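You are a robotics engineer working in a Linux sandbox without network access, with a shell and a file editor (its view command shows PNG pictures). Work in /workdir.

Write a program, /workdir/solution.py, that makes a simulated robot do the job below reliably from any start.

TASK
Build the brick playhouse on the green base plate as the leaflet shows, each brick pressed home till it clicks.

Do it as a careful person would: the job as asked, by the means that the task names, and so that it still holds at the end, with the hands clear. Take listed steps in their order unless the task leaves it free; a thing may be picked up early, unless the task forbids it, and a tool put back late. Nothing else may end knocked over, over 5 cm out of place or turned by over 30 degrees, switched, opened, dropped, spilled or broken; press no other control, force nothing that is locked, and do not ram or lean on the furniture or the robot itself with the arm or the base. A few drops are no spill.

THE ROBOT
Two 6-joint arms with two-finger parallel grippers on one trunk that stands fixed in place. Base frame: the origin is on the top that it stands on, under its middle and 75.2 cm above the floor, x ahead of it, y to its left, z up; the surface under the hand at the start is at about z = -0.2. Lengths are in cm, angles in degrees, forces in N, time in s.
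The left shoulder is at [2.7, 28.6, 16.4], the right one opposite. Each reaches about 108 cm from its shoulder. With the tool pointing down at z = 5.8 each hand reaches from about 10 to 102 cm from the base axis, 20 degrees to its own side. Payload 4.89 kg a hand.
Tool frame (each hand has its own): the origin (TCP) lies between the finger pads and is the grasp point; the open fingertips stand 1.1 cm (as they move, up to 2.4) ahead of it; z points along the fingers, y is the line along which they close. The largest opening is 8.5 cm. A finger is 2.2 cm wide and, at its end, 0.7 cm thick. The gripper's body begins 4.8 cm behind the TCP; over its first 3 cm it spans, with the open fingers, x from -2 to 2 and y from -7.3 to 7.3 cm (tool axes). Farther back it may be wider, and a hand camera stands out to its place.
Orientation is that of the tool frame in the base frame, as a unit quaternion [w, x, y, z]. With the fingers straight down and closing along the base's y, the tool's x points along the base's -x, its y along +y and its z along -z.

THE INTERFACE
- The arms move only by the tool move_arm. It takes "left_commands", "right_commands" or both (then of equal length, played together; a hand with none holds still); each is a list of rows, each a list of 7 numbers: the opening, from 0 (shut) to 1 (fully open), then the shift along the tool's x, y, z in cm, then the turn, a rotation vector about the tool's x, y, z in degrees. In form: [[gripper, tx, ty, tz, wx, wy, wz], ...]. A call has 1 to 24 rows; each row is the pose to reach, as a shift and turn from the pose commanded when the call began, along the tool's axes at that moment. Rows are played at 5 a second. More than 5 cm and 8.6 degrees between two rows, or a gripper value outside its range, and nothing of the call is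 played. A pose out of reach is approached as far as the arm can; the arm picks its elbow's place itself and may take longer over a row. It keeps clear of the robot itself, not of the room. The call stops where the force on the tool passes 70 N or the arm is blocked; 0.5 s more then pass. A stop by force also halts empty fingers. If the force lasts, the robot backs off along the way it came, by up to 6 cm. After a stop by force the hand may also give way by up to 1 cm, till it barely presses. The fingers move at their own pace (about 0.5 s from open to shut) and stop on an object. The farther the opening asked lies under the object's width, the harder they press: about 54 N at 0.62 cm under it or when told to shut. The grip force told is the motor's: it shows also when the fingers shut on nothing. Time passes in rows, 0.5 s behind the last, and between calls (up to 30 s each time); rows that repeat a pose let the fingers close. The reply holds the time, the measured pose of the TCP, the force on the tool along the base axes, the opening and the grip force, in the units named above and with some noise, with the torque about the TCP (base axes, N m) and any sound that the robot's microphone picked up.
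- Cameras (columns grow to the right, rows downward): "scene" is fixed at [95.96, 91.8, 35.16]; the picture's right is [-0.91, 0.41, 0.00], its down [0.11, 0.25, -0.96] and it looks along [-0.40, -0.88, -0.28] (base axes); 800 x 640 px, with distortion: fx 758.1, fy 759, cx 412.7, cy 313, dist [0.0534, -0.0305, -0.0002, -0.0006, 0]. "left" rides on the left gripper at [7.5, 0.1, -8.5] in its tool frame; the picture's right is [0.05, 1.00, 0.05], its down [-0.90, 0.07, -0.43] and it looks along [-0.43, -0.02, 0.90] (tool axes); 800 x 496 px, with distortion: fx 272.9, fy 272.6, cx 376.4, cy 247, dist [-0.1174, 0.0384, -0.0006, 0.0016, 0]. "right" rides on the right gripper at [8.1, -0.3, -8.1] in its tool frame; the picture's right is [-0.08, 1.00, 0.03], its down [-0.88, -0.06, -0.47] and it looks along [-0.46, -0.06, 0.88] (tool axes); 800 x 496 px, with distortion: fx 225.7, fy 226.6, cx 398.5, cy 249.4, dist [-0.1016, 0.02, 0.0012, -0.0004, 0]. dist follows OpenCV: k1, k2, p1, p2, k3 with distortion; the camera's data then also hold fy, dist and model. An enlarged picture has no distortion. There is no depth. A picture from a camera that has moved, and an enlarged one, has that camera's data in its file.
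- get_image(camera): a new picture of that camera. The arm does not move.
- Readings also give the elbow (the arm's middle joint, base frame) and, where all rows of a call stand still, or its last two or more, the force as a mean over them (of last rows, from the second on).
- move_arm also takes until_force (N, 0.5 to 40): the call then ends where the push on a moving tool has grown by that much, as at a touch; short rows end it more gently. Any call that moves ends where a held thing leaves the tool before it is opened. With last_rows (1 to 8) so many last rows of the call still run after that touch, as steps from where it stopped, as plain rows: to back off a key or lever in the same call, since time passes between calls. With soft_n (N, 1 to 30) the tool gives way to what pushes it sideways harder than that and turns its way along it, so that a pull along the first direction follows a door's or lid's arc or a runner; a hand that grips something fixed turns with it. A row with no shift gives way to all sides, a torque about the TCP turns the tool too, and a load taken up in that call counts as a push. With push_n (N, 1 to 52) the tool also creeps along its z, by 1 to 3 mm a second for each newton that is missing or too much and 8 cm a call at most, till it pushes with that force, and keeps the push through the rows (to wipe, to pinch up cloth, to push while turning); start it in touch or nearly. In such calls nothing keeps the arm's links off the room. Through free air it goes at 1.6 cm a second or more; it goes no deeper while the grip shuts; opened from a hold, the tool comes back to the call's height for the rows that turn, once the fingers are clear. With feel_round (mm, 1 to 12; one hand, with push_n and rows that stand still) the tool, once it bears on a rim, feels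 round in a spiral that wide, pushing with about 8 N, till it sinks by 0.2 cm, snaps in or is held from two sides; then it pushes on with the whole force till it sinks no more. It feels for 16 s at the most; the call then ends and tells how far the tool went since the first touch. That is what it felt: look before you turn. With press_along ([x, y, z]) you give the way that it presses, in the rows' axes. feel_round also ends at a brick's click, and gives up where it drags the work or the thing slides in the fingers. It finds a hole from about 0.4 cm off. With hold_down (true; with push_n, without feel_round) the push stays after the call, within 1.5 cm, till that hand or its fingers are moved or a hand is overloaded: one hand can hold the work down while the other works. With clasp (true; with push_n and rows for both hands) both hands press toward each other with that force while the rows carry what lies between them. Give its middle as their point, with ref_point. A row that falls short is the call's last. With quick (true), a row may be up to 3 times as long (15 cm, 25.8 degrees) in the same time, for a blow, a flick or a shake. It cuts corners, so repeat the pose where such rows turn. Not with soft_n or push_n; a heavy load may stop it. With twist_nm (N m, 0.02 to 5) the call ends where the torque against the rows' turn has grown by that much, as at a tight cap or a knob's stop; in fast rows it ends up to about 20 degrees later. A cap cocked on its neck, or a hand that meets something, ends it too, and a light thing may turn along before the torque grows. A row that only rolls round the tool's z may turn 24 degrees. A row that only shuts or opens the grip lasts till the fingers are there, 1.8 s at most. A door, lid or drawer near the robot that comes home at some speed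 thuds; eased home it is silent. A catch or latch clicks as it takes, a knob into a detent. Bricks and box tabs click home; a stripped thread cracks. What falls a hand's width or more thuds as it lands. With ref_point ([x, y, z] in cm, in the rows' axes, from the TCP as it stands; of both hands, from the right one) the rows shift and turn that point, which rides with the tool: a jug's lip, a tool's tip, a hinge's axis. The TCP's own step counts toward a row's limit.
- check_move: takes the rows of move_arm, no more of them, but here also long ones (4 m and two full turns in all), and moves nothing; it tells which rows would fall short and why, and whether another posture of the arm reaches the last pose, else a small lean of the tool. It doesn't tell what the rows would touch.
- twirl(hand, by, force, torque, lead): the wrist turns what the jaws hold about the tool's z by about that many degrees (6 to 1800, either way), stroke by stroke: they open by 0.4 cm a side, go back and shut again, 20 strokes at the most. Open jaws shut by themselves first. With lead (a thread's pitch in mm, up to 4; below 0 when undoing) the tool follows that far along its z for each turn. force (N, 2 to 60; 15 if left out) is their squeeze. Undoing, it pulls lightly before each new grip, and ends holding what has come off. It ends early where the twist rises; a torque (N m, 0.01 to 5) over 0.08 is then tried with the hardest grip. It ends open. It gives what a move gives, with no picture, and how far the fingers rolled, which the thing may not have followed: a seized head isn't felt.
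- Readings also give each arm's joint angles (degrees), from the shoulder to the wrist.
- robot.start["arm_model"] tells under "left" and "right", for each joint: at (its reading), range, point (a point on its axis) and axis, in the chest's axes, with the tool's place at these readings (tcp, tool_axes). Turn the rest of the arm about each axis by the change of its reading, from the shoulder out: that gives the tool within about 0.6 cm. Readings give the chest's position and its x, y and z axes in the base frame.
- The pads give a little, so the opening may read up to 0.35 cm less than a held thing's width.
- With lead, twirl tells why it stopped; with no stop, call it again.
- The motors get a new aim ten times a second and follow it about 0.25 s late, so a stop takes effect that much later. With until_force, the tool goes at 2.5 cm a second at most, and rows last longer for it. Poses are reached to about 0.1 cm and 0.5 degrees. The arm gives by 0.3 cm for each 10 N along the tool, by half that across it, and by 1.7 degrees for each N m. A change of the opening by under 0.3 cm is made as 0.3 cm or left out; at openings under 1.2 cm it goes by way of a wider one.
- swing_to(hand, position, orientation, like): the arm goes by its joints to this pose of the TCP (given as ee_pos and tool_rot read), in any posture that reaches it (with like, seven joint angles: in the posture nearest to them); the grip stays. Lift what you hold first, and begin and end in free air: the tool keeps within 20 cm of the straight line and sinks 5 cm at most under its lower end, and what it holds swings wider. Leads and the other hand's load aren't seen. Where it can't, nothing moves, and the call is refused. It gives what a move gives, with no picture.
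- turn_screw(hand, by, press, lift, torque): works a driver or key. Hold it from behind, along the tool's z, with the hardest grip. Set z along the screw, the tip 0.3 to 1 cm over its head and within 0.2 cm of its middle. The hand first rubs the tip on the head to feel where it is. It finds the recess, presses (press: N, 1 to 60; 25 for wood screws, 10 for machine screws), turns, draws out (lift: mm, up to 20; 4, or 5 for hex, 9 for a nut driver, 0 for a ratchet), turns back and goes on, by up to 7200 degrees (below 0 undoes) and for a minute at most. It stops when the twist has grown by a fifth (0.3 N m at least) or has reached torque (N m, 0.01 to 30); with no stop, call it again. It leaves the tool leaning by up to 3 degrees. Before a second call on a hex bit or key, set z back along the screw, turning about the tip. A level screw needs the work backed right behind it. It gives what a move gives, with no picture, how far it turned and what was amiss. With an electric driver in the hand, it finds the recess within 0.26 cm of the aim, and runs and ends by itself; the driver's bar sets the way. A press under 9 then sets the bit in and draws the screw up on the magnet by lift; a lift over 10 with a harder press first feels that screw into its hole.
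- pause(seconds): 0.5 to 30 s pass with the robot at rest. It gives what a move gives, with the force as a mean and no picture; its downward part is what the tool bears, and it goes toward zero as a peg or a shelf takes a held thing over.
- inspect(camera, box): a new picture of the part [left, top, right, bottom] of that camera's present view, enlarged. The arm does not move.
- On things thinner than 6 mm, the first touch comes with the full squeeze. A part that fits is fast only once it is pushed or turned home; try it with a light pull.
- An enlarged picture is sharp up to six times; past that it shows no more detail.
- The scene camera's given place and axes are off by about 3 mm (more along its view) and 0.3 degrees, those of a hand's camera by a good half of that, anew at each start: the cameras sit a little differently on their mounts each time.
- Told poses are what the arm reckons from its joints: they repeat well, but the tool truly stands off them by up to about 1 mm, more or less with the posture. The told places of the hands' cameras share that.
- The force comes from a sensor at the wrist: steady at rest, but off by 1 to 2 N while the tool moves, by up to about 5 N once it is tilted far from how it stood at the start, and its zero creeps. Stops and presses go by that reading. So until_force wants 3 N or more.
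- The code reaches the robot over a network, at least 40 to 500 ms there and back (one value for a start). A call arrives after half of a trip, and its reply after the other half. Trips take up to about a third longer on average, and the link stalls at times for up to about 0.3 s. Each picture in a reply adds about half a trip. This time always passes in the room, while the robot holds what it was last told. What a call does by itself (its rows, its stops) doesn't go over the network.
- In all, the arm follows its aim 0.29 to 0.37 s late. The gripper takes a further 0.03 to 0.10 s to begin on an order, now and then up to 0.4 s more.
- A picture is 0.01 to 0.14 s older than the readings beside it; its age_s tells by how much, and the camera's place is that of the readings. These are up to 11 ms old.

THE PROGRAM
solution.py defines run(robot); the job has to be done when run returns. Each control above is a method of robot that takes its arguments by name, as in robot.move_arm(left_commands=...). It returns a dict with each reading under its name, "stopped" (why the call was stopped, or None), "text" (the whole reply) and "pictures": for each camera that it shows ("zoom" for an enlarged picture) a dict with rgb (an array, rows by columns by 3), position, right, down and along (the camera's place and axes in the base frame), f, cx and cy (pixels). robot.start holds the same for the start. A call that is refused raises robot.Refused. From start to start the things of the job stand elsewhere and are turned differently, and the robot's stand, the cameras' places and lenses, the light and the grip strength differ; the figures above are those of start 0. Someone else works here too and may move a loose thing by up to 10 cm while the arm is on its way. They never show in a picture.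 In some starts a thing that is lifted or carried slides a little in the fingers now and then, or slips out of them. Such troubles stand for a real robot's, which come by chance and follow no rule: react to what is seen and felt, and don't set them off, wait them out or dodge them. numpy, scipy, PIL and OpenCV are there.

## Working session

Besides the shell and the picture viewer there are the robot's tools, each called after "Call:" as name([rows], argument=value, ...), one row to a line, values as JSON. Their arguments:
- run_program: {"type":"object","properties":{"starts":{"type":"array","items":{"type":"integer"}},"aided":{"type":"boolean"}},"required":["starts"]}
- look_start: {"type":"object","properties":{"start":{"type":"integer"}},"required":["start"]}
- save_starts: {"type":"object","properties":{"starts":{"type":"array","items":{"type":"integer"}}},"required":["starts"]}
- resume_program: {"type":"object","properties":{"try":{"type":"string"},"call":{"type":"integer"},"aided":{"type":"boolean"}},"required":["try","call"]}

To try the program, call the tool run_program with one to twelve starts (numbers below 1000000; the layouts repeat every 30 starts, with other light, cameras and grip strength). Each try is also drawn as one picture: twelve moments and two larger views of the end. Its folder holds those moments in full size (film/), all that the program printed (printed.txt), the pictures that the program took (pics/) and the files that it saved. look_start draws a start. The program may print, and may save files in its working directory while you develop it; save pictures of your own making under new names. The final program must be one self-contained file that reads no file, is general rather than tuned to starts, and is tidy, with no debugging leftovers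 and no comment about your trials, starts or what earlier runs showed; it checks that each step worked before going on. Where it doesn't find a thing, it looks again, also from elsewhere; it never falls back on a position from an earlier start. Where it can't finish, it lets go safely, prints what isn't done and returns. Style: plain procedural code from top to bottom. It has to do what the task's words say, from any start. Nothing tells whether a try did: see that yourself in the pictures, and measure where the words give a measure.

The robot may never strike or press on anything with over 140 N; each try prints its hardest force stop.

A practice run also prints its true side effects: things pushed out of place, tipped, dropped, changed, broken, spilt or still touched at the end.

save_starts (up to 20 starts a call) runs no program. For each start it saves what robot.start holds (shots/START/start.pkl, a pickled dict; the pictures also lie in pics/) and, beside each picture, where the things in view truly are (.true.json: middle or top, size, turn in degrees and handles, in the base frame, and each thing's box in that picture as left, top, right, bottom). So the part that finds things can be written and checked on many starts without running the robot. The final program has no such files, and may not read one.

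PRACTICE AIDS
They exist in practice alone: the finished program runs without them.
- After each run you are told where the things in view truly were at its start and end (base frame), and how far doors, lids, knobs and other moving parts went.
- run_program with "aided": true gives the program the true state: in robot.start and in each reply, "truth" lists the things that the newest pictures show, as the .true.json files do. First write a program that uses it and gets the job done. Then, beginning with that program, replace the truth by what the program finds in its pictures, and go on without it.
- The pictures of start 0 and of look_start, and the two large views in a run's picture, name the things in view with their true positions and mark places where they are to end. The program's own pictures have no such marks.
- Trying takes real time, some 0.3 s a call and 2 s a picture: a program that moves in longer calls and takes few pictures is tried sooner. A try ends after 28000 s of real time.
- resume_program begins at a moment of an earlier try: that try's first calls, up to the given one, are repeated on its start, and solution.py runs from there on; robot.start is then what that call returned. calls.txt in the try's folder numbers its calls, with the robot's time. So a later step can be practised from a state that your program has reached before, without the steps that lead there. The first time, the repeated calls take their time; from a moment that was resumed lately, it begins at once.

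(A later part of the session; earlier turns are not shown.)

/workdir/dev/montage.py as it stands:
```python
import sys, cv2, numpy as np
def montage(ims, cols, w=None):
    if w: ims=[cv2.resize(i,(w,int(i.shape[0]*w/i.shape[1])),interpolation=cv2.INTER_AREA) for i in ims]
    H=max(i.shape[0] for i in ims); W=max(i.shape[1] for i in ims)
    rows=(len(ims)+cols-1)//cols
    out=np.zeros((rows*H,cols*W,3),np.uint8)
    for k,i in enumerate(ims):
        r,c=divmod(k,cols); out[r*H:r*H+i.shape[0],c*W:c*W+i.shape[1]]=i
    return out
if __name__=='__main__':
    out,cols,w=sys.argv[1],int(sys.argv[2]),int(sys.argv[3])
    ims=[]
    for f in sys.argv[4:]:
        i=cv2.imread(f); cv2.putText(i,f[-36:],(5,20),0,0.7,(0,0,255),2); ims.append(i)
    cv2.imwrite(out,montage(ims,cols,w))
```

Call:
run_program(starts=[30008,30009,30017,30021,30025,30028,60001,60003,60011,60013,60019,60023])

```text
start 30008: the program ran to its end; ended at 997 s after 563 calls; force stops 0; side effects: none; picture: runs/033_start30008/film.png
truly, at the start (base frame, cm): green base plate middle [49.8, 4.1, -0.4], turned -89.0 degrees; brown two-by-four brick middle [66.5, -36.4, 0.7], turned 96.0 degrees; brown two-by-four brick middle [48.9, -10.8, 1.1], turned 39.0 degrees; brown two-by-four brick middle [46.9, -18.3, 1.1], turned 166.0 degrees; white one-by-two window frame middle [61.3, -33.1, 2.0], turned -29.0 degrees; yellow two-by-four brick middle [45.5, 53.5, 0.7], turned 6.0 degrees; yellow two-by-four brick middle [60.7, 52.9, 1.1], turned 86.0 degrees; yellow two-by-two brick middle [42.2, 30.5, 1.1], turned -96.0 degrees; yellow two-by-two brick middle [46.7, 41.0, 1.1], turned 159.0 degrees; yellow two-by-four brick middle [59.9, 45.6, 1.1], turned 176.0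 degrees; yellow two-by-four brick middle [59.6, 30.5, 1.1], turned -102.0 degrees; yellow two-by-six brick middle [49.7, 31.6, 1.1], turned -93.0 degrees; red three-by-three sloped brick middle [66.7, -14.1, 1.1], turned -170.0 degrees; red three-by-three sloped brick middle [60.0, -27.3, 1.1], turned -78.0 degrees; red three-by-three sloped brick middle [52.6, -27.4, 1.1], turned -56.0 degrees; red three-by-three sloped brick middle [60.3, -18.4, 1.1], turned -36.0 degrees
truly, at the end (base frame, cm): green base plate middle [49.8, 3.8, -0.4], turned -90.0 degrees; brown two-by-four brick middle [51.4, 2.2, 0.9], turned -180.0 degrees; brown two-by-four brick middle [46.7, -1.0, 0.9], turned -90.0 degrees; brown two-by-four brick middle [51.5, -4.2, 0.9], turned -180.0 degrees; white one-by-two window frame middle [45.9, -1.0, 3.8], turned 90.0 degrees; yellow two-by-four brick middle [48.2, 2.2, 2.8], turned 0.0 degrees; yellow two-by-four brick middle [48.2, 2.2, 4.7], turned 0.0 degrees; yellow two-by-two brick middle [53.1, -4.2, 2.8], turned 0.0 degrees; yellow two-by-two brick middle [53.0, 2.2, 2.8], turned 90.0 degrees; yellow two-by-four brick middle [48.3, -4.2, 2.8], turned 0.0 degrees; yellow two-by-four brick middle [48.3, -4.2, 4.7], turned -180.0 degrees; yellow two-by-six brick middle [53.1, -1.0, 4.7], turned 90.0 degrees; red three-by-three sloped brick middle [52.2, 1.4, 6.7], turned 90.0 degrees; red three-by-three sloped brick middle [47.5, -3.4, 6.7], turned -90.0 degrees; red three-by-three sloped brick middle [47.5, 1.4, 6.7], turned 90.0 degrees; red three-by-three sloped brick middle [52.3, -3.4, 6.7], turned -90.0 degrees

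start 30009: the program ran to its end; ended at 1010 s after 572 calls; force stops 0; side effects: none; picture: runs/033_start30009/film.png
truly, at the start (base frame, cm): green base plate middle [51.6, -11.4, 0.2], turned 174.0 degrees; brown two-by-four brick middle [52.0, -45.4, 1.6], turned 158.0 degrees; brown two-by-four brick middle [57.4, -29.0, 1.6], turned 61.0 degrees; brown two-by-four brick middle [33.3, -51.3, 1.6], turned -103.0 degrees; white one-by-two window frame middle [65.1, 16.0, 2.6], turned -21.0 degrees; yellow two-by-four brick middle [50.3, 30.5, 1.6], turned 83.0 degrees; yellow two-by-four brick middle [60.7, 21.1, 1.6], turned -104.0 degrees; yellow two-by-two brick middle [38.0, -37.5, 1.6], turned 91.0 degrees; yellow two-by-two brick middle [69.0, 9.4, 1.6], turned 172.0 degrees; yellow two-by-four brick middle [39.4, 23.4, 1.6], turned -46.0 degrees; yellow two-by-four brick middle [48.7, -32.5, 1.6], turned 30.0 degrees; yellow two-by-six brick middle [35.6, -31.2, 1.6], turned -122.0 degrees; red three-by-three sloped brick middle [65.4, 28.4, 1.6], turned -105.0 degrees; red three-by-three sloped brick middle [68.8, -28.3, 0.8], turned -62.0 degrees; red three-by-three sloped brick middle [42.1, 14.3, 1.6], turned 87.0 degrees; red three-by-three sloped brick middle [57.2, 28.9, 1.6], turned 19.0 degrees
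truly, at the end (base frame, cm): green base plate middle [51.4, -11.4, 0.2], turned 174.0 degrees; brown two-by-four brick middle [55.9, -15.1, 1.5], turned 174.0 degrees; brown two-by-four brick middle [53.2, -10.0, 1.5], turned 84.0 degrees; brown two-by-four brick middle [59.6, -10.6, 1.5], turned 84.0 degrees; white one-by-two window frame middle [55.8, -15.9, 4.4], turned 174.0 degrees; yellow two-by-four brick middle [52.9, -13.1, 5.3], turned 84.0 degrees; yellow two-by-four brick middle [59.2, -13.8, 5.3], turned -96.0 degrees; yellow two-by-two brick middle [59.7, -9.0, 3.4], turned 174.0 degrees; yellow two-by-two brick middle [53.4, -8.4, 3.4], turned 174.0 degrees; yellow two-by-four brick middle [52.9, -13.1, 3.4], turned -96.0 degrees; yellow two-by-four brick middle [59.2, -13.8, 3.4], turned 84.0 degrees; yellow two-by-six brick middle [56.6, -8.7, 5.3], turned 174.0 degrees; red three-by-three sloped brick middle [58.9, -9.7, 7.2], turned -6.0 degrees; red three-by-three sloped brick middle [58.3, -14.5, 7.2], turned -6.0 degrees; red three-by-three sloped brick middle [53.6, -14.0, 7.2], turned 174.0 degrees; red three-by-three sloped brick middle [54.1, -9.2, 7.2], turned 174.0 degrees

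start 30017: the program ran to its end; ended at 883 s after 573 calls; force stops 0; side effects: none; picture: runs/033_start30017/film.png
truly, at the start (base frame, cm): green base plate middle [54.0, -8.7, -0.5], turned -163.0 degrees; brown two-by-four brick middle [51.1, -40.0, 1.0], turned -148.0 degrees; brown two-by-four brick middle [44.2, -30.9, 1.0], turned -86.0 degrees; brown two-by-four brick middle [59.3, 42.8, 1.0], turned -36.0 degrees; white one-by-two window frame middle [71.3, -25.1, 1.9], turned -39.0 degrees; yellow two-by-four brick middle [43.3, 22.9, 1.0], turned 121.0 degrees; yellow two-by-four brick middle [57.4, 33.7, 1.0], turned 134.0 degrees; yellow two-by-two brick middle [48.3, 32.1, 1.0], turned 94.0 degrees; yellow two-by-two brick middle [49.6, 40.6, 1.0], turned 135.0 degrees; yellow two-by-four brick middle [50.4, -32.0, 1.0], turned -177.0 degrees; yellow two-by-four brick middle [42.1, 39.2, 1.0], turned -93.0 degrees; yellow two-by-six brick middle [33.3, 38.6, 1.0], turned 169.0 degrees; red three-by-three sloped brick middle [67.1, -36.9, 1.0], turned 101.0 degrees; red three-by-three sloped brick middle [63.3, -46.4, 1.0], turned -129.0 degrees; red three-by-three sloped brick middle [43.6, -47.4, 0.8], turned 51.0 degrees; red three-by-three sloped brick middle [60.9, -31.2, 1.0], turned -18.0 degrees
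truly, at the end (base frame, cm): green base plate middle [54.5, -8.4, -0.5], turned -163.0 degrees; brown two-by-four brick middle [60.0, -10.1, 0.8], turned -163.0 degrees; brown two-by-four brick middle [55.5, -6.4, 0.8], turned -73.0 degrees; brown two-by-four brick middle [61.6, -4.5, 0.8], turned -73.0 degrees; white one-by-two window frame middle [60.2, -10.8, 3.7], turned -163.0 degrees; yellow two-by-four brick middle [56.5, -9.5, 4.7], turned 107.0 degrees; yellow two-by-four brick middle [56.5, -9.5, 2.7], turned 107.0 degrees; yellow two-by-two brick middle [55.0, -4.9, 2.7], turned -73.0 degrees; yellow two-by-two brick middle [61.2, -3.0, 2.7], turned -73.0 degrees; yellow two-by-four brick middle [62.6, -7.6, 2.7], turned 107.0 degrees; yellow two-by-four brick middle [62.6, -7.6, 4.7], turned -73.0 degrees; yellow two-by-six brick middle [58.1, -3.9, 4.7], turned -163.0 degrees; red three-by-three sloped brick middle [57.5, -10.0, 6.6], turned -163.0 degrees; red three-by-three sloped brick middle [56.0, -5.4, 6.6], turned -163.0 degrees; red three-by-three sloped brick middle [62.1, -8.6, 6.6], turned 17.0 degrees; red three-by-three sloped brick middle [60.6, -4.0, 6.6], turned 17.0 degrees

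start 30021: the program ran to its end; ended at 904 s after 546 calls; force stops 0; side effects: none; picture: runs/033_start30021/film.png
truly, at the start (base frame, cm): green base plate middle [61.6, 2.8, -0.1], turned -146.0 degrees; brown two-by-four brick middle [44.7, -42.4, 1.3], turned -169.0 degrees; brown two-by-four brick middle [57.5, 34.2, 1.3], turned 130.0 degrees; brown two-by-four brick middle [61.7, 42.5, 1.3], turned -17.0 degrees; white one-by-two window frame middle [60.8, -37.2, 2.3], turned -114.0 degrees; yellow two-by-four brick middle [45.7, 23.3, 1.3], turned 122.0 degrees; yellow two-by-four brick middle [70.7, 39.8, 1.3], turned 180.0 degrees; yellow two-by-two brick middle [35.4, -17.0, 1.3], turned 167.0 degrees; yellow two-by-two brick middle [63.1, 24.9, 1.3], turned -70.0 degrees; yellow two-by-four brick middle [38.7, -27.3, 1.3], turned 25.0 degrees; yellow two-by-four brick middle [40.9, -18.9, 1.3], turned 65.0 degrees; yellow two-by-six brick middle [45.9, 36.3, 1.3], turned -85.0 degrees; red three-by-three sloped brick middle [61.1, -14.4, 1.3], turned 24.0 degrees; red three-by-three sloped brick middle [64.3, -28.3, 1.3], turned -37.0 degrees; red three-by-three sloped brick middle [53.3, -38.3, 1.3], turned -11.0 degrees; red three-by-three sloped brick middle [53.2, -25.4, 1.3], turned -82.0 degrees
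truly, at the end (base frame, cm): green base plate middle [61.6, 2.8, -0.1], turned -148.0 degrees; brown two-by-four brick middle [62.1, 5.0, 1.2], turned -58.0 degrees; brown two-by-four brick middle [67.5, 8.4, 1.2], turned 122.0 degrees; brown two-by-four brick middle [67.4, 2.6, 1.2], turned 32.0 degrees; white one-by-two window frame middle [67.8, 2.0, 4.1], turned -148.0 degrees; yellow two-by-four brick middle [63.8, 2.3, 3.1], turned 122.0 degrees; yellow two-by-four brick middle [69.2, 5.7, 3.1], turned 122.0 degrees; yellow two-by-two brick middle [61.2, 6.3, 3.1], turned -148.0 degrees; yellow two-by-two brick middle [66.6, 9.8, 3.1], turned 122.0 degrees; yellow two-by-four brick middle [69.2, 5.7, 5.0], turned -58.0 degrees; yellow two-by-four brick middle [63.8, 2.3, 5.0], turned -58.0 degrees; yellow two-by-six brick middle [63.9, 8.1, 5.0], turned 32.0 degrees; red three-by-three sloped brick middle [62.3, 6.1, 6.9], turned -148.0 degrees; red three-by-three sloped brick middle [69.0, 4.6, 6.9], turned 33.0 degrees; red three-by-three sloped brick middle [66.4, 8.7, 6.9], turned 32.0 degrees; red three-by-three sloped brick middle [64.9, 2.0, 6.9], turned -148.0 degrees

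start 30025: the program ran to its end; ended at 892 s after 580 calls; force stops 0; side effects: none; picture: runs/033_start30025/film.png
truly, at the start (base frame, cm): green base plate middle [52.2, 4.1, -0.5], turned -5.0 degrees; brown two-by-four brick middle [35.8, -19.3, 1.0], turned 157.0 degrees; brown two-by-four brick middle [61.0, 33.2, 1.0], turned 67.0 degrees; brown two-by-four brick middle [65.2, 41.9, 1.0], turned -18.0 degrees; white one-by-two window frame middle [35.4, -32.0, 1.9], turned 134.0 degrees; yellow two-by-four brick middle [50.5, 53.8, 0.7], turned 107.0 degrees; yellow two-by-four brick middle [49.0, 36.2, 1.0], turned 180.0 degrees; yellow two-by-two brick middle [38.3, -9.0, 1.0], turned -82.0 degrees; yellow two-by-two brick middle [67.6, 32.4, 1.0], turned 90.0 degrees; yellow two-by-four brick middle [56.8, -32.4, 1.0], turned -105.0 degrees; yellow two-by-four brick middle [42.7, -17.1, 1.0], turned -43.0 degrees; yellow two-by-six brick middle [44.2, 46.3, 1.0], turned -103.0 degrees; red three-by-three sloped brick middle [60.5, -14.4, 1.0], turned 96.0 degrees; red three-by-three sloped brick middle [45.6, -35.5, 1.0], turned -129.0 degrees; red three-by-three sloped brick middle [33.7, -13.4, 1.0], turned 89.0 degrees; red three-by-three sloped brick middle [53.8, -18.9, 1.0], turned 70.0 degrees
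truly, at the end (base frame, cm): green base plate middle [52.3, 4.0, -0.5], turned -6.0 degrees; brown two-by-four brick middle [60.4, 4.8, 0.8], turned 84.0 degrees; brown two-by-four brick middle [54.1, 5.4, 0.8], turned 84.0 degrees; brown two-by-four brick middle [56.7, 0.3, 0.8], turned -6.0 degrees; white one-by-two window frame middle [56.7, -0.5, 3.7], turned -6.0 degrees; yellow two-by-four brick middle [60.1, 1.6, 2.7], turned 84.0 degrees; yellow two-by-four brick middle [53.7, 2.3, 2.7], turned 84.0 degrees; yellow two-by-two brick middle [60.6, 6.4, 2.7], turned -96.0 degrees; yellow two-by-two brick middle [54.2, 7.0, 2.7], turned 84.0 degrees; yellow two-by-four brick middle [53.7, 2.2, 4.7], turned 84.0 degrees; yellow two-by-four brick middle [60.1, 1.6, 4.7], turned -96.0 degrees; yellow two-by-six brick middle [57.4, 6.7, 4.7], turned 174.0 degrees; red three-by-three sloped brick middle [54.9, 6.1, 6.6], turned 174.0 degrees; red three-by-three sloped brick middle [54.4, 1.4, 6.6], turned 174.0 degrees; red three-by-three sloped brick middle [59.7, 5.6, 6.6], turned -6.0 degrees; red three-by-three sloped brick middle [59.2, 0.9, 6.6], turned -6.0 degrees

start 30028: the program ran to its end; ended at 1022 s after 584 calls; force stops 0; side effects: none; picture: runs/033_start30028/film.png
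truly, at the start (base frame, cm): green base plate middle [56.7, 0.5, 0.2], turned -62.0 degrees; brown two-by-four brick middle [63.1, -34.1, 1.6], turned -25.0 degrees; brown two-by-four brick middle [45.3, -15.5, 1.6], turned 91.0 degrees; brown two-by-four brick middle [45.3, 21.0, 1.6], turned -178.0 degrees; white one-by-two window frame middle [40.8, -42.3, 2.6], turned 159.0 degrees; yellow two-by-four brick middle [67.5, 41.5, 1.6], turned 55.0 degrees; yellow two-by-four brick middle [51.7, 46.3, 1.4], turned 10.0 degrees; yellow two-by-two brick middle [37.8, -20.4, 1.6], turned 142.0 degrees; yellow two-by-two brick middle [55.6, 39.0, 1.6], turned 163.0 degrees; yellow two-by-four brick middle [38.6, -28.6, 1.6], turned 62.0 degrees; yellow two-by-four brick middle [59.0, 20.5, 1.6], turned -128.0 degrees; yellow two-by-six brick middle [53.3, 33.2, 1.6], turned -57.0 degrees; red three-by-three sloped brick middle [59.2, -16.2, 1.6], turned -179.0 degrees; red three-by-three sloped brick middle [62.4, -40.8, 1.6], turned -162.0 degrees; red three-by-three sloped brick middle [54.5, -40.3, 1.6], turned -104.0 degrees; red three-by-three sloped brick middle [53.5, -28.6, 1.6], turned -89.0 degrees
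truly, at the end (base frame, cm): green base plate middle [56.7, 0.5, 0.2], turned -64.0 degrees; brown two-by-four brick middle [61.7, -6.0, 1.4], turned 26.0 degrees; brown two-by-four brick middle [56.0, -5.3, 1.4], turned -64.0 degrees; brown two-by-four brick middle [58.9, -0.3, 1.4], turned -154.0 degrees; white one-by-two window frame middle [55.3, -5.6, 4.3], turned -64.0 degrees; yellow two-by-four brick middle [58.8, -7.4, 5.3], turned 26.0 degrees; yellow two-by-four brick middle [56.0, -1.7, 3.4], turned -154.0 degrees; yellow two-by-two brick middle [63.1, -5.3, 3.4], turned 116.0 degrees; yellow two-by-two brick middle [60.3, 0.4, 3.4], turned 116.0 degrees; yellow two-by-four brick middle [58.8, -7.4, 3.4], turned 26.0 degrees; yellow two-by-four brick middle [56.0, -1.7, 5.3], turned 26.0 degrees; yellow two-by-six brick middle [61.7, -2.4, 5.3], turned -64.0 degrees; red three-by-three sloped brick middle [59.9, -0.6, 7.2], turned 116.0 degrees; red three-by-three sloped brick middle [62.1, -4.9, 7.2], turned -64.0 degrees; red three-by-three sloped brick middle [57.8, -7.1, 7.2], turned -64.0 degrees; red three-by-three sloped brick middle [55.6, -2.8, 7.2], turned 116.0 degrees

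start 60001: the program ran to its end; ended at 1080 s after 577 calls; force stops 0; side effects: none; picture: runs/033_start60001/film.png
truly, at the start (base frame, cm): green base plate middle [50.9, 2.3, 0.0], turned 21.0 degrees; brown two-by-four brick middle [51.0, 47.7, 1.5], turned 8.0 degrees; brown two-by-four brick middle [50.4, -24.4, 1.5], turned -72.0 degrees; brown two-by-four brick middle [66.7, 41.4, 1.5], turned 3.0 degrees; white one-by-two window frame middle [70.0, -39.2, 2.4], turned 99.0 degrees; yellow two-by-four brick middle [49.3, -34.9, 1.5], turned -87.0 degrees; yellow two-by-four brick middle [63.9, 50.2, 1.5], turned 48.0 degrees; yellow two-by-two brick middle [58.3, 35.9, 1.5], turned -99.0 degrees; yellow two-by-two brick middle [48.5, -16.0, 1.5], turned -134.0 degrees; yellow two-by-four brick middle [43.5, -23.9, 1.5], turned 164.0 degrees; yellow two-by-four brick middle [56.1, 28.1, 1.5], turned -67.0 degrees; yellow two-by-six brick middle [43.5, 25.9, 1.5], turned -11.0 degrees; red three-by-three sloped brick middle [62.2, -14.0, 1.5], turned 122.0 degrees; red three-by-three sloped brick middle [56.4, -27.9, 1.5], turned 164.0 degrees; red three-by-three sloped brick middle [40.8, -33.9, 1.5], turned 49.0 degrees; red three-by-three sloped brick middle [57.1, -20.7, 1.5], turned 151.0 degrees
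truly, at the end (base frame, cm): green base plate middle [50.9, 2.1, 0.0], turned 20.0 degrees; brown two-by-four brick middle [57.9, 6.4, 1.3], turned -70.0 degrees; brown two-by-four brick middle [51.8, 4.2, 1.3], turned 110.0 degrees; brown two-by-four brick middle [56.5, 0.8, 1.3], turned 20.0 degrees; white one-by-two window frame middle [56.8, 0.0, 4.2], turned 20.0 degrees; yellow two-by-four brick middle [53.0, 1.2, 5.1], turned -70.0 degrees; yellow two-by-four brick middle [53.0, 1.2, 3.2], turned -70.0 degrees; yellow two-by-two brick middle [51.3, 5.7, 3.2], turned -70.0 degrees; yellow two-by-two brick middle [57.3, 7.9, 3.2], turned -160.0 degrees; yellow two-by-four brick middle [59.0, 3.4, 5.1], turned 110.0 degrees; yellow two-by-four brick middle [59.0, 3.4, 3.2], turned -70.0 degrees; yellow two-by-six brick middle [54.3, 6.8, 5.1], turned 20.0 degrees; red three-by-three sloped brick middle [54.0, 0.7, 7.1], turned -160.0 degrees; red three-by-three sloped brick middle [56.8, 6.9, 7.1], turned 20.0 degrees; red three-by-three sloped brick middle [58.5, 2.4, 7.1], turned 20.0 degrees; red three-by-three sloped brick middle [52.3, 5.2, 7.1], turned -160.0 degrees

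start 60003: the program ran to its end; ended at 946 s after 561 calls; force stops 0; side effects: none; picture: runs/033_start60003/film.png
truly, at the start (base frame, cm): green base plate middle [56.0, 4.2, -0.4], turned 68.0 degrees; brown two-by-four brick middle [53.1, 20.9, 1.1], turned 27.0 degrees; brown two-by-four brick middle [48.5, -24.0, 1.1], turned 173.0 degrees; brown two-by-four brick middle [64.7, 41.3, 1.1], turned 136.0 degrees; white one-by-two window frame middle [72.0, -20.6, 1.2], turned 43.0 degrees; yellow two-by-four brick middle [44.2, 32.6, 1.1], turned -19.0 degrees; yellow two-by-four brick middle [51.7, 33.2, 1.1], turned 84.0 degrees; yellow two-by-two brick middle [45.1, -18.1, 1.1], turned 67.0 degrees; yellow two-by-two brick middle [66.0, -31.4, 1.1], turned -113.0 degrees; yellow two-by-four brick middle [57.8, -36.9, 1.1], turned 28.0 degrees; yellow two-by-four brick middle [42.3, -32.0, 1.1], turned -39.0 degrees; yellow two-by-six brick middle [50.0, 48.7, 0.8], turned 147.0 degrees; red three-by-three sloped brick middle [62.4, -19.7, 1.1], turned -84.0 degrees; red three-by-three sloped brick middle [47.1, -42.1, 1.1], turned -11.0 degrees; red three-by-three sloped brick middle [39.6, -39.9, 0.9], turned -92.0 degrees; red three-by-three sloped brick middle [55.7, -20.4, 1.1], turned -63.0 degrees
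truly, at the end (base frame, cm): green base plate middle [56.1, 4.1, -0.4], turned 68.0 degrees; brown two-by-four brick middle [55.2, 6.2, 0.9], turned -22.0 degrees; brown two-by-four brick middle [57.6, 12.1, 0.9], turned 158.0 degrees; brown two-by-four brick middle [60.9, 7.4, 0.9], turned -112.0 degrees; white one-by-two window frame middle [61.6, 7.1, 3.8], turned 68.0 degrees; yellow two-by-four brick middle [58.2, 5.0, 2.8], turned -22.0 degrees; yellow two-by-four brick middle [60.6, 10.9, 2.8], turned 158.0 degrees; yellow two-by-two brick middle [56.2, 12.7, 2.8], turned 158.0 degrees; yellow two-by-two brick middle [53.8, 6.8, 2.8], turned 68.0 degrees; yellow two-by-four brick middle [58.2, 5.0, 4.8], turned -22.0 degrees; yellow two-by-four brick middle [60.6, 10.9, 4.8], turned -22.0 degrees; yellow two-by-six brick middle [55.0, 9.8, 4.8], turned -112.0 degrees; red three-by-three sloped brick middle [56.6, 11.7, 6.7], turned 68.0 degrees; red three-by-three sloped brick middle [61.1, 9.9, 6.7], turned 68.0 degrees; red three-by-three sloped brick middle [59.2, 5.5, 6.7], turned -112.0 degrees; red three-by-three sloped brick middle [54.8, 7.3, 6.7], turned -112.0 degrees

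start 60011: the program ran to its end; ended at 884 s after 581 calls; force stops 1, the hardest at 70 N; side effects: none; picture: runs/033_start60011/film.png
truly, at the start (base frame, cm): green base plate middle [47.2, 11.1, -0.1], turned -178.0 degrees; brown two-by-four brick middle [53.0, -38.2, 1.4], turned 81.0 degrees; brown two-by-four brick middle [48.6, -14.4, 1.4], turned 121.0 degrees; brown two-by-four brick middle [67.2, 48.6, 1.4], turned 103.0 degrees; white one-by-two window frame middle [65.9, -19.3, 2.3], turned 68.0 degrees; yellow two-by-four brick middle [60.6, 49.1, 1.4], turned -56.0 degrees; yellow two-by-four brick middle [63.5, 31.1, 1.4], turned 117.0 degrees; yellow two-by-two brick middle [39.5, -10.1, 1.4], turned 63.0 degrees; yellow two-by-two brick middle [68.4, 40.3, 1.4], turned 100.0 degrees; yellow two-by-four brick middle [42.8, -22.3, 1.4], turned -74.0 degrees; yellow two-by-four brick middle [52.1, 50.0, 1.4], turned 14.0 degrees; yellow two-by-six brick middle [57.9, 40.1, 1.4], turned -5.0 degrees; red three-by-three sloped brick middle [60.1, -15.2, 1.4], turned -165.0 degrees; red three-by-three sloped brick middle [55.0, -28.7, 1.4], turned 24.0 degrees; red three-by-three sloped brick middle [43.2, -39.2, 1.1], turned 33.0 degrees; red three-by-three sloped brick middle [56.5, -21.9, 1.4], turned -12.0 degrees
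truly, at the end (base frame, cm): green base plate middle [43.0, 13.7, -0.1], turned -180.0 degrees; brown two-by-four brick middle [47.8, 10.5, 1.2], turned 0.0 degrees; brown two-by-four brick middle [51.0, 15.4, 1.2], turned -90.0 degrees; brown two-by-four brick middle [44.6, 15.3, 1.2], turned 90.0 degrees; white one-by-two window frame middle [47.9, 9.7, 4.1], turned 0.0 degrees; yellow two-by-four brick middle [44.6, 12.1, 3.1], turned -89.0 degrees; yellow two-by-four brick middle [44.6, 12.1, 5.1], turned 91.0 degrees; yellow two-by-two brick middle [51.0, 17.0, 3.1], turned 0.0 degrees; yellow two-by-two brick middle [44.6, 16.9, 3.1], turned 90.0 degrees; yellow two-by-four brick middle [51.0, 12.2, 5.1], turned 90.0 degrees; yellow two-by-four brick middle [51.0, 12.2, 3.1], turned -90.0 degrees; yellow two-by-six brick middle [47.8, 16.9, 5.1], turned 0.0 degrees; red three-by-three sloped brick middle [45.4, 11.3, 7.0], turned -179.0 degrees; red three-by-three sloped brick middle [45.4, 16.1, 7.0], turned -180.0 degrees; red three-by-three sloped brick middle [50.2, 11.4, 7.0], turned 1.0 degrees; red three-by-three sloped brick middle [50.2, 16.2, 7.0], turned 1.0 degrees

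start 60013: the program ran to its end; ended at 973 s after 546 calls; force stops 0; side effects: none; picture: runs/033_start60013/film.png
truly, at the start (base frame, cm): green base plate middle [51.1, 3.6, 0.5], turned -51.0 degrees; brown two-by-four brick middle [49.4, -23.7, 2.0], turned -49.0 degrees; brown two-by-four brick middle [42.2, -28.1, 2.0], turned 17.0 degrees; brown two-by-four brick middle [65.0, 24.3, 2.0], turned 97.0 degrees; white one-by-two window frame middle [71.4, -36.2, 2.9], turned 116.0 degrees; yellow two-by-four brick middle [47.6, 23.5, 2.0], turned -150.0 degrees; yellow two-by-four brick middle [39.6, 41.2, 2.0], turned -159.0 degrees; yellow two-by-two brick middle [38.4, -18.9, 2.0], turned -104.0 degrees; yellow two-by-two brick middle [54.2, 45.0, 2.0], turned 59.0 degrees; yellow two-by-four brick middle [57.2, 23.4, 2.0], turned -82.0 degrees; yellow two-by-four brick middle [54.1, -15.8, 2.0], turned -162.0 degrees; yellow two-by-six brick middle [55.6, 35.0, 2.0], turned 114.0 degrees; red three-by-three sloped brick middle [61.5, -15.3, 2.0], turned 95.0 degrees; red three-by-three sloped brick middle [57.3, -38.6, 2.0], turned -158.0 degrees; red three-by-three sloped brick middle [49.1, -38.1, 2.0], turned -28.0 degrees; red three-by-three sloped brick middle [59.6, -25.3, 2.0], turned -145.0 degrees
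truly, at the end (base frame, cm): green base plate middle [43.1, 3.8, 0.5], turned -52.0 degrees; brown two-by-four brick middle [43.5, -1.9, 1.8], turned -52.0 degrees; brown two-by-four brick middle [49.3, -1.4, 1.8], turned 38.0 degrees; brown two-by-four brick middle [45.3, 3.6, 1.8], turned -141.0 degrees; white one-by-two window frame middle [42.9, -2.4, 4.7], turned 128.0 degrees; yellow two-by-four brick middle [46.8, -3.4, 3.7], turned -142.0 degrees; yellow two-by-four brick middle [42.8, 1.6, 3.7], turned 39.0 degrees; yellow two-by-two brick middle [46.6, 4.6, 3.7], turned -142.0 degrees; yellow two-by-two brick middle [50.5, -0.4, 3.7], turned 128.0 degrees; yellow two-by-four brick middle [46.8, -3.4, 5.7], turned -142.0 degrees; yellow two-by-four brick middle [42.8, 1.6, 5.7], turned -141.0 degrees; yellow two-by-six brick middle [48.6, 2.1, 5.7], turned 128.0 degrees; red three-by-three sloped brick middle [45.7, -3.3, 7.6], turned -51.0 degrees; red three-by-three sloped brick middle [46.4, 3.4, 7.6], turned 128.0 degrees; red three-by-three sloped brick middle [49.4, -0.3, 7.6], turned -51.0 degrees; red three-by-three sloped brick middle [42.7, 0.5, 7.6], turned 129.0 degrees

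start 60019: the program ran to its end; ended at 1302 s after 618 calls; force stops 0; side effects: none; picture: runs/033_start60019/film.png
truly, at the start (base frame, cm): green base plate middle [49.2, 6.5, -0.2], turned 58.0 degrees; brown two-by-four brick middle [37.2, -39.6, 0.9], turned -38.0 degrees; brown two-by-four brick middle [45.6, -23.4, 1.2], turned 81.0 degrees; brown two-by-four brick middle [70.0, 34.3, 1.2], turned -10.0 degrees; white one-by-two window frame middle [59.8, -40.1, 2.2], turned -135.0 degrees; yellow two-by-four brick middle [47.0, 24.7, 1.2], turned 93.0 degrees; yellow two-by-four brick middle [69.0, 48.0, 0.9], turned 42.0 degrees; yellow two-by-two brick middle [44.4, -14.7, 1.2], turned 70.0 degrees; yellow two-by-two brick middle [64.6, 29.2, 1.2], turned -123.0 degrees; yellow two-by-four brick middle [35.1, -19.3, 1.2], turned -157.0 degrees; yellow two-by-four brick middle [76.1, 46.2, 0.9], turned -108.0 degrees; yellow two-by-six brick middle [55.7, 22.8, 1.2], turned 172.0 degrees; red three-by-three sloped brick middle [63.3, -21.9, 1.2], turned 173.0 degrees; red three-by-three sloped brick middle [54.1, -31.5, 1.2], turned -9.0 degrees; red three-by-three sloped brick middle [37.6, -31.3, 1.2], turned -180.0 degrees; red three-by-three sloped brick middle [53.6, -18.0, 1.2], turned 169.0 degrees
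truly, at the end (base frame, cm): green base plate middle [42.1, 1.3, -0.2], turned 60.0 degrees; brown two-by-four brick middle [44.7, 9.0, 1.0], turned 150.0 degrees; brown two-by-four brick middle [47.3, 3.8, 1.0], turned 60.0 degrees; brown two-by-four brick middle [41.5, 3.5, 1.0], turned -30.0 degrees; white one-by-two window frame middle [47.9, 3.4, 3.9], turned -120.0 degrees; yellow two-by-four brick middle [44.3, 1.9, 3.0], turned -30.0 degrees; yellow two-by-four brick middle [47.5, 7.4, 4.9], turned 150.0 degrees; yellow two-by-two brick middle [43.3, 9.8, 3.0], turned 150.0 degrees; yellow two-by-two brick middle [40.1, 4.3, 3.0], turned 150.0 degrees; yellow two-by-four brick middle [47.5, 7.4, 3.0], turned 150.0 degrees; yellow two-by-four brick middle [44.3, 1.9, 4.9], turned 150.0 degrees; yellow two-by-six brick middle [41.7, 7.0, 4.9], turned -120.0 degrees; red three-by-three sloped brick middle [41.2, 4.6, 6.8], turned -120.0 degrees; red three-by-three sloped brick middle [47.8, 6.3, 6.8], turned 60.0 degrees; red three-by-three sloped brick middle [43.6, 8.7, 6.8], turned 60.0 degrees; red three-by-three sloped brick middle [45.4, 2.2, 6.8], turned -120.0 degrees

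start 60023: the program ran to its end; ended at 978 s after 633 calls; force stops 0; side effects: none; picture: runs/033_start60023/film.png
truly, at the start (base frame, cm): green base plate middle [48.5, 5.2, -0.3], turned 43.0 degrees; brown two-by-four brick middle [54.5, 51.6, 1.1], turned -49.0 degrees; brown two-by-four brick middle [56.0, 30.7, 1.1], turned 164.0 degrees; brown two-by-four brick middle [55.8, -36.8, 1.1], turned 152.0 degrees; white one-by-two window frame middle [69.7, -20.0, 1.3], turned -59.0 degrees; yellow two-by-four brick middle [37.1, -30.3, 1.1], turned 74.0 degrees; yellow two-by-four brick middle [49.7, -24.8, 1.1], turned 110.0 degrees; yellow two-by-two brick middle [63.1, 29.0, 1.1], turned 154.0 degrees; yellow two-by-two brick middle [64.2, -11.2, 1.1], turned 156.0 degrees; yellow two-by-four brick middle [64.9, 41.1, 1.1], turned 94.0 degrees; yellow two-by-four brick middle [41.4, -19.4, 1.1], turned 90.0 degrees; yellow two-by-six brick middle [60.5, -27.8, 1.1], turned -64.0 degrees; red three-by-three sloped brick middle [47.1, 43.3, 1.1], turned -143.0 degrees; red three-by-three sloped brick middle [42.4, 50.5, 1.1], turned 82.0 degrees; red three-by-three sloped brick middle [36.6, -37.0, 1.0], turned -86.0 degrees; red three-by-three sloped brick middle [46.6, 29.3, 1.1], turned 173.0 degrees
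truly, at the end (base frame, cm): green base plate middle [48.6, 5.1, -0.3], turned 42.0 degrees; brown two-by-four brick middle [48.7, 7.4, 0.9], turned -48.0 degrees; brown two-by-four brick middle [53.5, 11.6, 0.9], turned 132.0 degrees; brown two-by-four brick middle [54.3, 5.9, 0.9], turned -138.0 degrees; white one-by-two window frame middle [54.8, 5.3, 3.8], turned -138.0 degrees; yellow two-by-four brick middle [55.6, 9.2, 4.8], turned -48.0 degrees; yellow two-by-four brick middle [55.6, 9.2, 2.9], turned 132.0 degrees; yellow two-by-two brick middle [47.7, 8.6, 2.9], turned -138.0 degrees; yellow two-by-two brick middle [52.5, 12.8, 2.9], turned -138.0 degrees; yellow two-by-four brick middle [50.9, 5.0, 4.8], turned -48.0 degrees; yellow two-by-four brick middle [50.9, 5.0, 2.9], turned -48.0 degrees; yellow two-by-six brick middle [50.1, 10.7, 4.8], turned 42.0 degrees; red three-by-three sloped brick middle [52.0, 4.9, 6.7], turned -138.0 degrees; red three-by-three sloped brick middle [55.6, 8.1, 6.7], turned 42.0 degrees; red three-by-three sloped brick middle [48.8, 8.5, 6.7], turned -138.0 degrees; red three-by-three sloped brick middle [52.4, 11.7, 6.7], turned 42.0 degrees
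```

```bash
cd /workdir && md5sum solution.py && ls runs | grep ^033 && ls runs/033_start60011 runs/033_start60011/film && python3 dev/stand.py 033; cat dev/ends.py; cat dev/common.py
```

```text
fba1678eb07336c1111781cfffa00e8b  solution.py
033_start30008
033_start30009
033_start30017
033_start30021
033_start30025
033_start30028
033_start60001
033_start60003
033_start60011
033_start60013
033_start60019
033_start60023
runs/033_start60011:
calls.txt
film
film.png
pics
printed.txt
solution.py

runs/033_start60011/film:
00_0s.png
01_63s.png
02_131s.png
03_222s.png
04_361s.png
05_437s.png
06_531s.png
07_619s.png
08_743s.png
09_784s.png
10_838s.png
11_884s.png
033_start30008 [30.   3.8  0.8] moved [ 0.4 -2.4 -4.3]
033_start30009 [27.9 -8.8  4.6] moved [-0.9 -0.3  0. ]
033_start30017 [31.9 -5.1 -1.1] moved [0.8 2.4 5.1]
033_start30021 [ 32.8  -1.3 -13.3] moved [0.4 0.7 0.4]
033_start30025 [29.8 12.6 -6.4] moved [-0.8  0.4 -0.1]
033_start30028 [27.8  1.2 -3.1] moved [ 0.4 -0.1 -0.6]
033_start60001 [33.1  8.  12.7] moved [ 1.2 -1.4 -4.9]
033_start60003 [32.7 -2.9 12.8] moved [0.5 0.2 0.9]
033_start60011 [29.8  2.5  2.4] moved [ 0.9 -0.5 -2.6]
033_start60013 [27.9  0.8  2.7] moved [ 0.9 -0.2 -2.1]
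033_start60019 [33.4 10.9 -7.3] moved [-0.8  2.4  0.6]
033_start60023 [29.8  3.6 -2.8] moved [-0.6 -0.6 -2. ]
import sys,glob,os,cv2,re; sys.path.insert(0,'dev')
from montage import montage
ims=[]
for d in sorted(glob.glob(f'runs/{sys.argv[1]}_*'),key=lambda s:int(s.split('start')[1])):
    if not glob.glob(d+'/pics/*zoom.png'): continue
    p=sorted(glob.glob(d+'/pics/*zoom.png'),key=lambda s:int(os.path.basename(s).split('_')[0]))[-1]
    i=cv2.resize(cv2.imread(p),(450,320),interpolation=cv2.INTER_AREA); cv2.putText(i,d[5:],(5,20),0,0.6,(0,0,255),2); ims.append(i)
cv2.imwrite('dev/m1.png',montage(ims,3))
import sys,json,glob,time,pickle,os; sys.path.insert(0,'dev')
for f in sorted(glob.glob('src/*.py')): exec(compile(open(f).read(),f,'exec'))
from montage import montage
np.set_printoptions(suppress=True,precision=2,linewidth=200)
def load(f,fix=np.eye(4)):
    f=f.replace('.png',''); p=json.load(open(f+'.json')); p['rgb']=cv2.imread(f+'.png')[...,::-1].copy(); return make_view(p,camera_pose(p)@fix)
def draw(v,things,k=1,crop=None,size=None):
    im=v['rgb'][...,::-1]; o=np.zeros(2)
    if crop is not None:
        u=project(v,crop); c=(u.min(0)+u.max(0))/2; r=np.ptp(u,axis=0).max()/2; o=c-r; k=size/(2*r)
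        im=cv2.warpAffine(im,np.array([[k,0,-o[0]*k],[0,k,-o[1]*k]]),(size,size),flags=cv2.INTER_CUBIC)
    else: im=cv2.warpAffine(im,np.array([[k,0,0],[0,k,0.]]),(int(im.shape[1]*k),int(im.shape[0]*k)),flags=cv2.INTER_CUBIC)
    for b in things:
        for u in (project(v,visible_edges(edges_of(b['kind']),v,b['pose'])[0])-o)*k: cv2.circle(im,tuple((u*16).round().astype(int)),12,(255,0,255) if b['kind']!='roof slope' else (255,255,0),-1,cv2.LINE_AA,4)
    return im
def truth(s):
    T={}
    for c in ['scene','left','right']:
        for t in json.load(open(f'shots/{s%30}/pics/000_{c}.true.json'))['things']: T[(t['name'],tuple(t['centre']))]=t
    return list(T.values())
```

```bash
cd /workdir && wc -l solution.py && grep -n -i -E "stop|force" runs/033_start60011/calls.txt | head -20; head -20 runs/033_start60011/calls.txt; cat runs/033_start60011/printed.txt
```

```text
1784 solution.py
1 0.1 s get_image
2 3.5 s move_arm
3 5.6 s move_arm
4 5.7 s inspect
5 7.2 s move_arm
6 7.2 s inspect
7 10.8 s move_arm
8 10.9 s inspect
9 16.1 s move_arm
10 17.6 s move_arm
11 17.6 s inspect
12 21.2 s move_arm
13 21.3 s inspect
14 23.9 s move_arm
15 27.0 s move_arm
16 28.1 s move_arm
17 31.1 s move_arm
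18 34.6 s move_arm
19 34.6 s inspect
20 39.8 s move_arm
```

```bash
cd /workdir && python3 dev/ends.py 033; cat dev/stand.py; ls runs/033_start60011/pics | wc -l; wc -l runs/033_start*/calls.txt; grep -v -E "^[0-9]+ [0-9.]+ s [a-z_]+$" runs/033_start60011/calls.txt | head
```

```text
import sys,json,glob,os,cv2,numpy as np
np.set_printoptions(suppress=True,precision=1,linewidth=200)
A=cv2.imread('dev/leafA.png'); H,W=A.shape[:2]; sift=cv2.SIFT_create(); refs=[]
for sx,sh in ((.2,0),(.14,0),(.14,.06),(.14,-.06),(.11,.03),(.11,-.03)):
    a=cv2.resize(A,None,fx=sx,fy=.2,interpolation=cv2.INTER_AREA); M=np.array([[1,sh*5,130],[0,1,0.]]); a=cv2.warpAffine(a,M,(a.shape[1]+260,a.shape[0]))
    k,d=sift.detectAndCompute(cv2.GaussianBlur(a,(0,0),1),None); p=np.array([q.pt for q in k]); p[:,0]-=130+sh*5*p[:,1]; refs.append((p/[sx,.2]/70,d))
def stand(f):
    from scipy.optimize import least_squares
    p=json.load(open(f[:-3]+'json')); k,d=sift.detectAndCompute(cv2.resize(cv2.imread(f),None,fx=2.5,fy=2.5,interpolation=cv2.INTER_CUBIC),None); P=[];Q=[]
    for rp,rd in refs:
        for m,n in cv2.BFMatcher().knnMatch(rd,d,2):
            if m.distance<.8*n.distance: P.append(rp[m.queryIdx]); Q.append((np.array(k[m.trainIdx].pt)+.5)/2.5-.5)
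    P=np.array(P);Q=np.array(Q); Hm,ok=cv2.findHomography(P,Q,cv2.RANSAC,1.5); ok=ok.ravel()>0; P=(P[ok]-[W/140,H/70])*1.025; Q=Q[ok]
    K=np.array([[p['f'],0,p['cx']],[0,p['fy'],p['cy']],[0,0,1]]); q=cv2.undistortPoints(Q[:,None],K,np.array(p['dist']))[:,0]
    M=np.array([p['right'],p['down'],p['along']])
    def r(v):
        c,s=np.cos(np.radians(v[2])),np.sin(np.radians(v[2])); X=np.c_[P[:,1]*.5,P[:,0],-P[:,1]*.866]@np.array([[c,s,0],[-s,c,0],[0,0,1]])+[v[0],v[1],0]
        l=(X-p['position'])@M.T; return (l[:,:2]/l[:,2:]-q).ravel()
    return least_squares(r,[28,0,0]).x
if __name__=='__main__':
  for pat in sys.argv[1:]:
    for d in sorted(glob.glob(f'runs/{pat}_*'),key=lambda s:int(s.split('start')[1])):
        fs=sorted(glob.glob(d+'/pics/*scene.png'),key=lambda s:int(os.path.basename(s).split('_')[0]))
        if len(fs)>1: a,b=stand(fs[0]),stand(fs[-1]); print(d[5:],a,'moved',b-a)
358
   563 runs/033_start30008/calls.txt
   572 runs/033_start30009/calls.txt
   573 runs/033_start30017/calls.txt
   546 runs/033_start30021/calls.txt
   580 runs/033_start30025/calls.txt
   584 runs/033_start30028/calls.txt
   577 runs/033_start60001/calls.txt
   561 runs/033_start60003/calls.txt
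   581 runs/033_start60011/calls.txt
   546 runs/033_start60013/calls.txt
   618 runs/033_start60019/calls.txt
   633 runs/033_start60023/calls.txt
  6934 total
```

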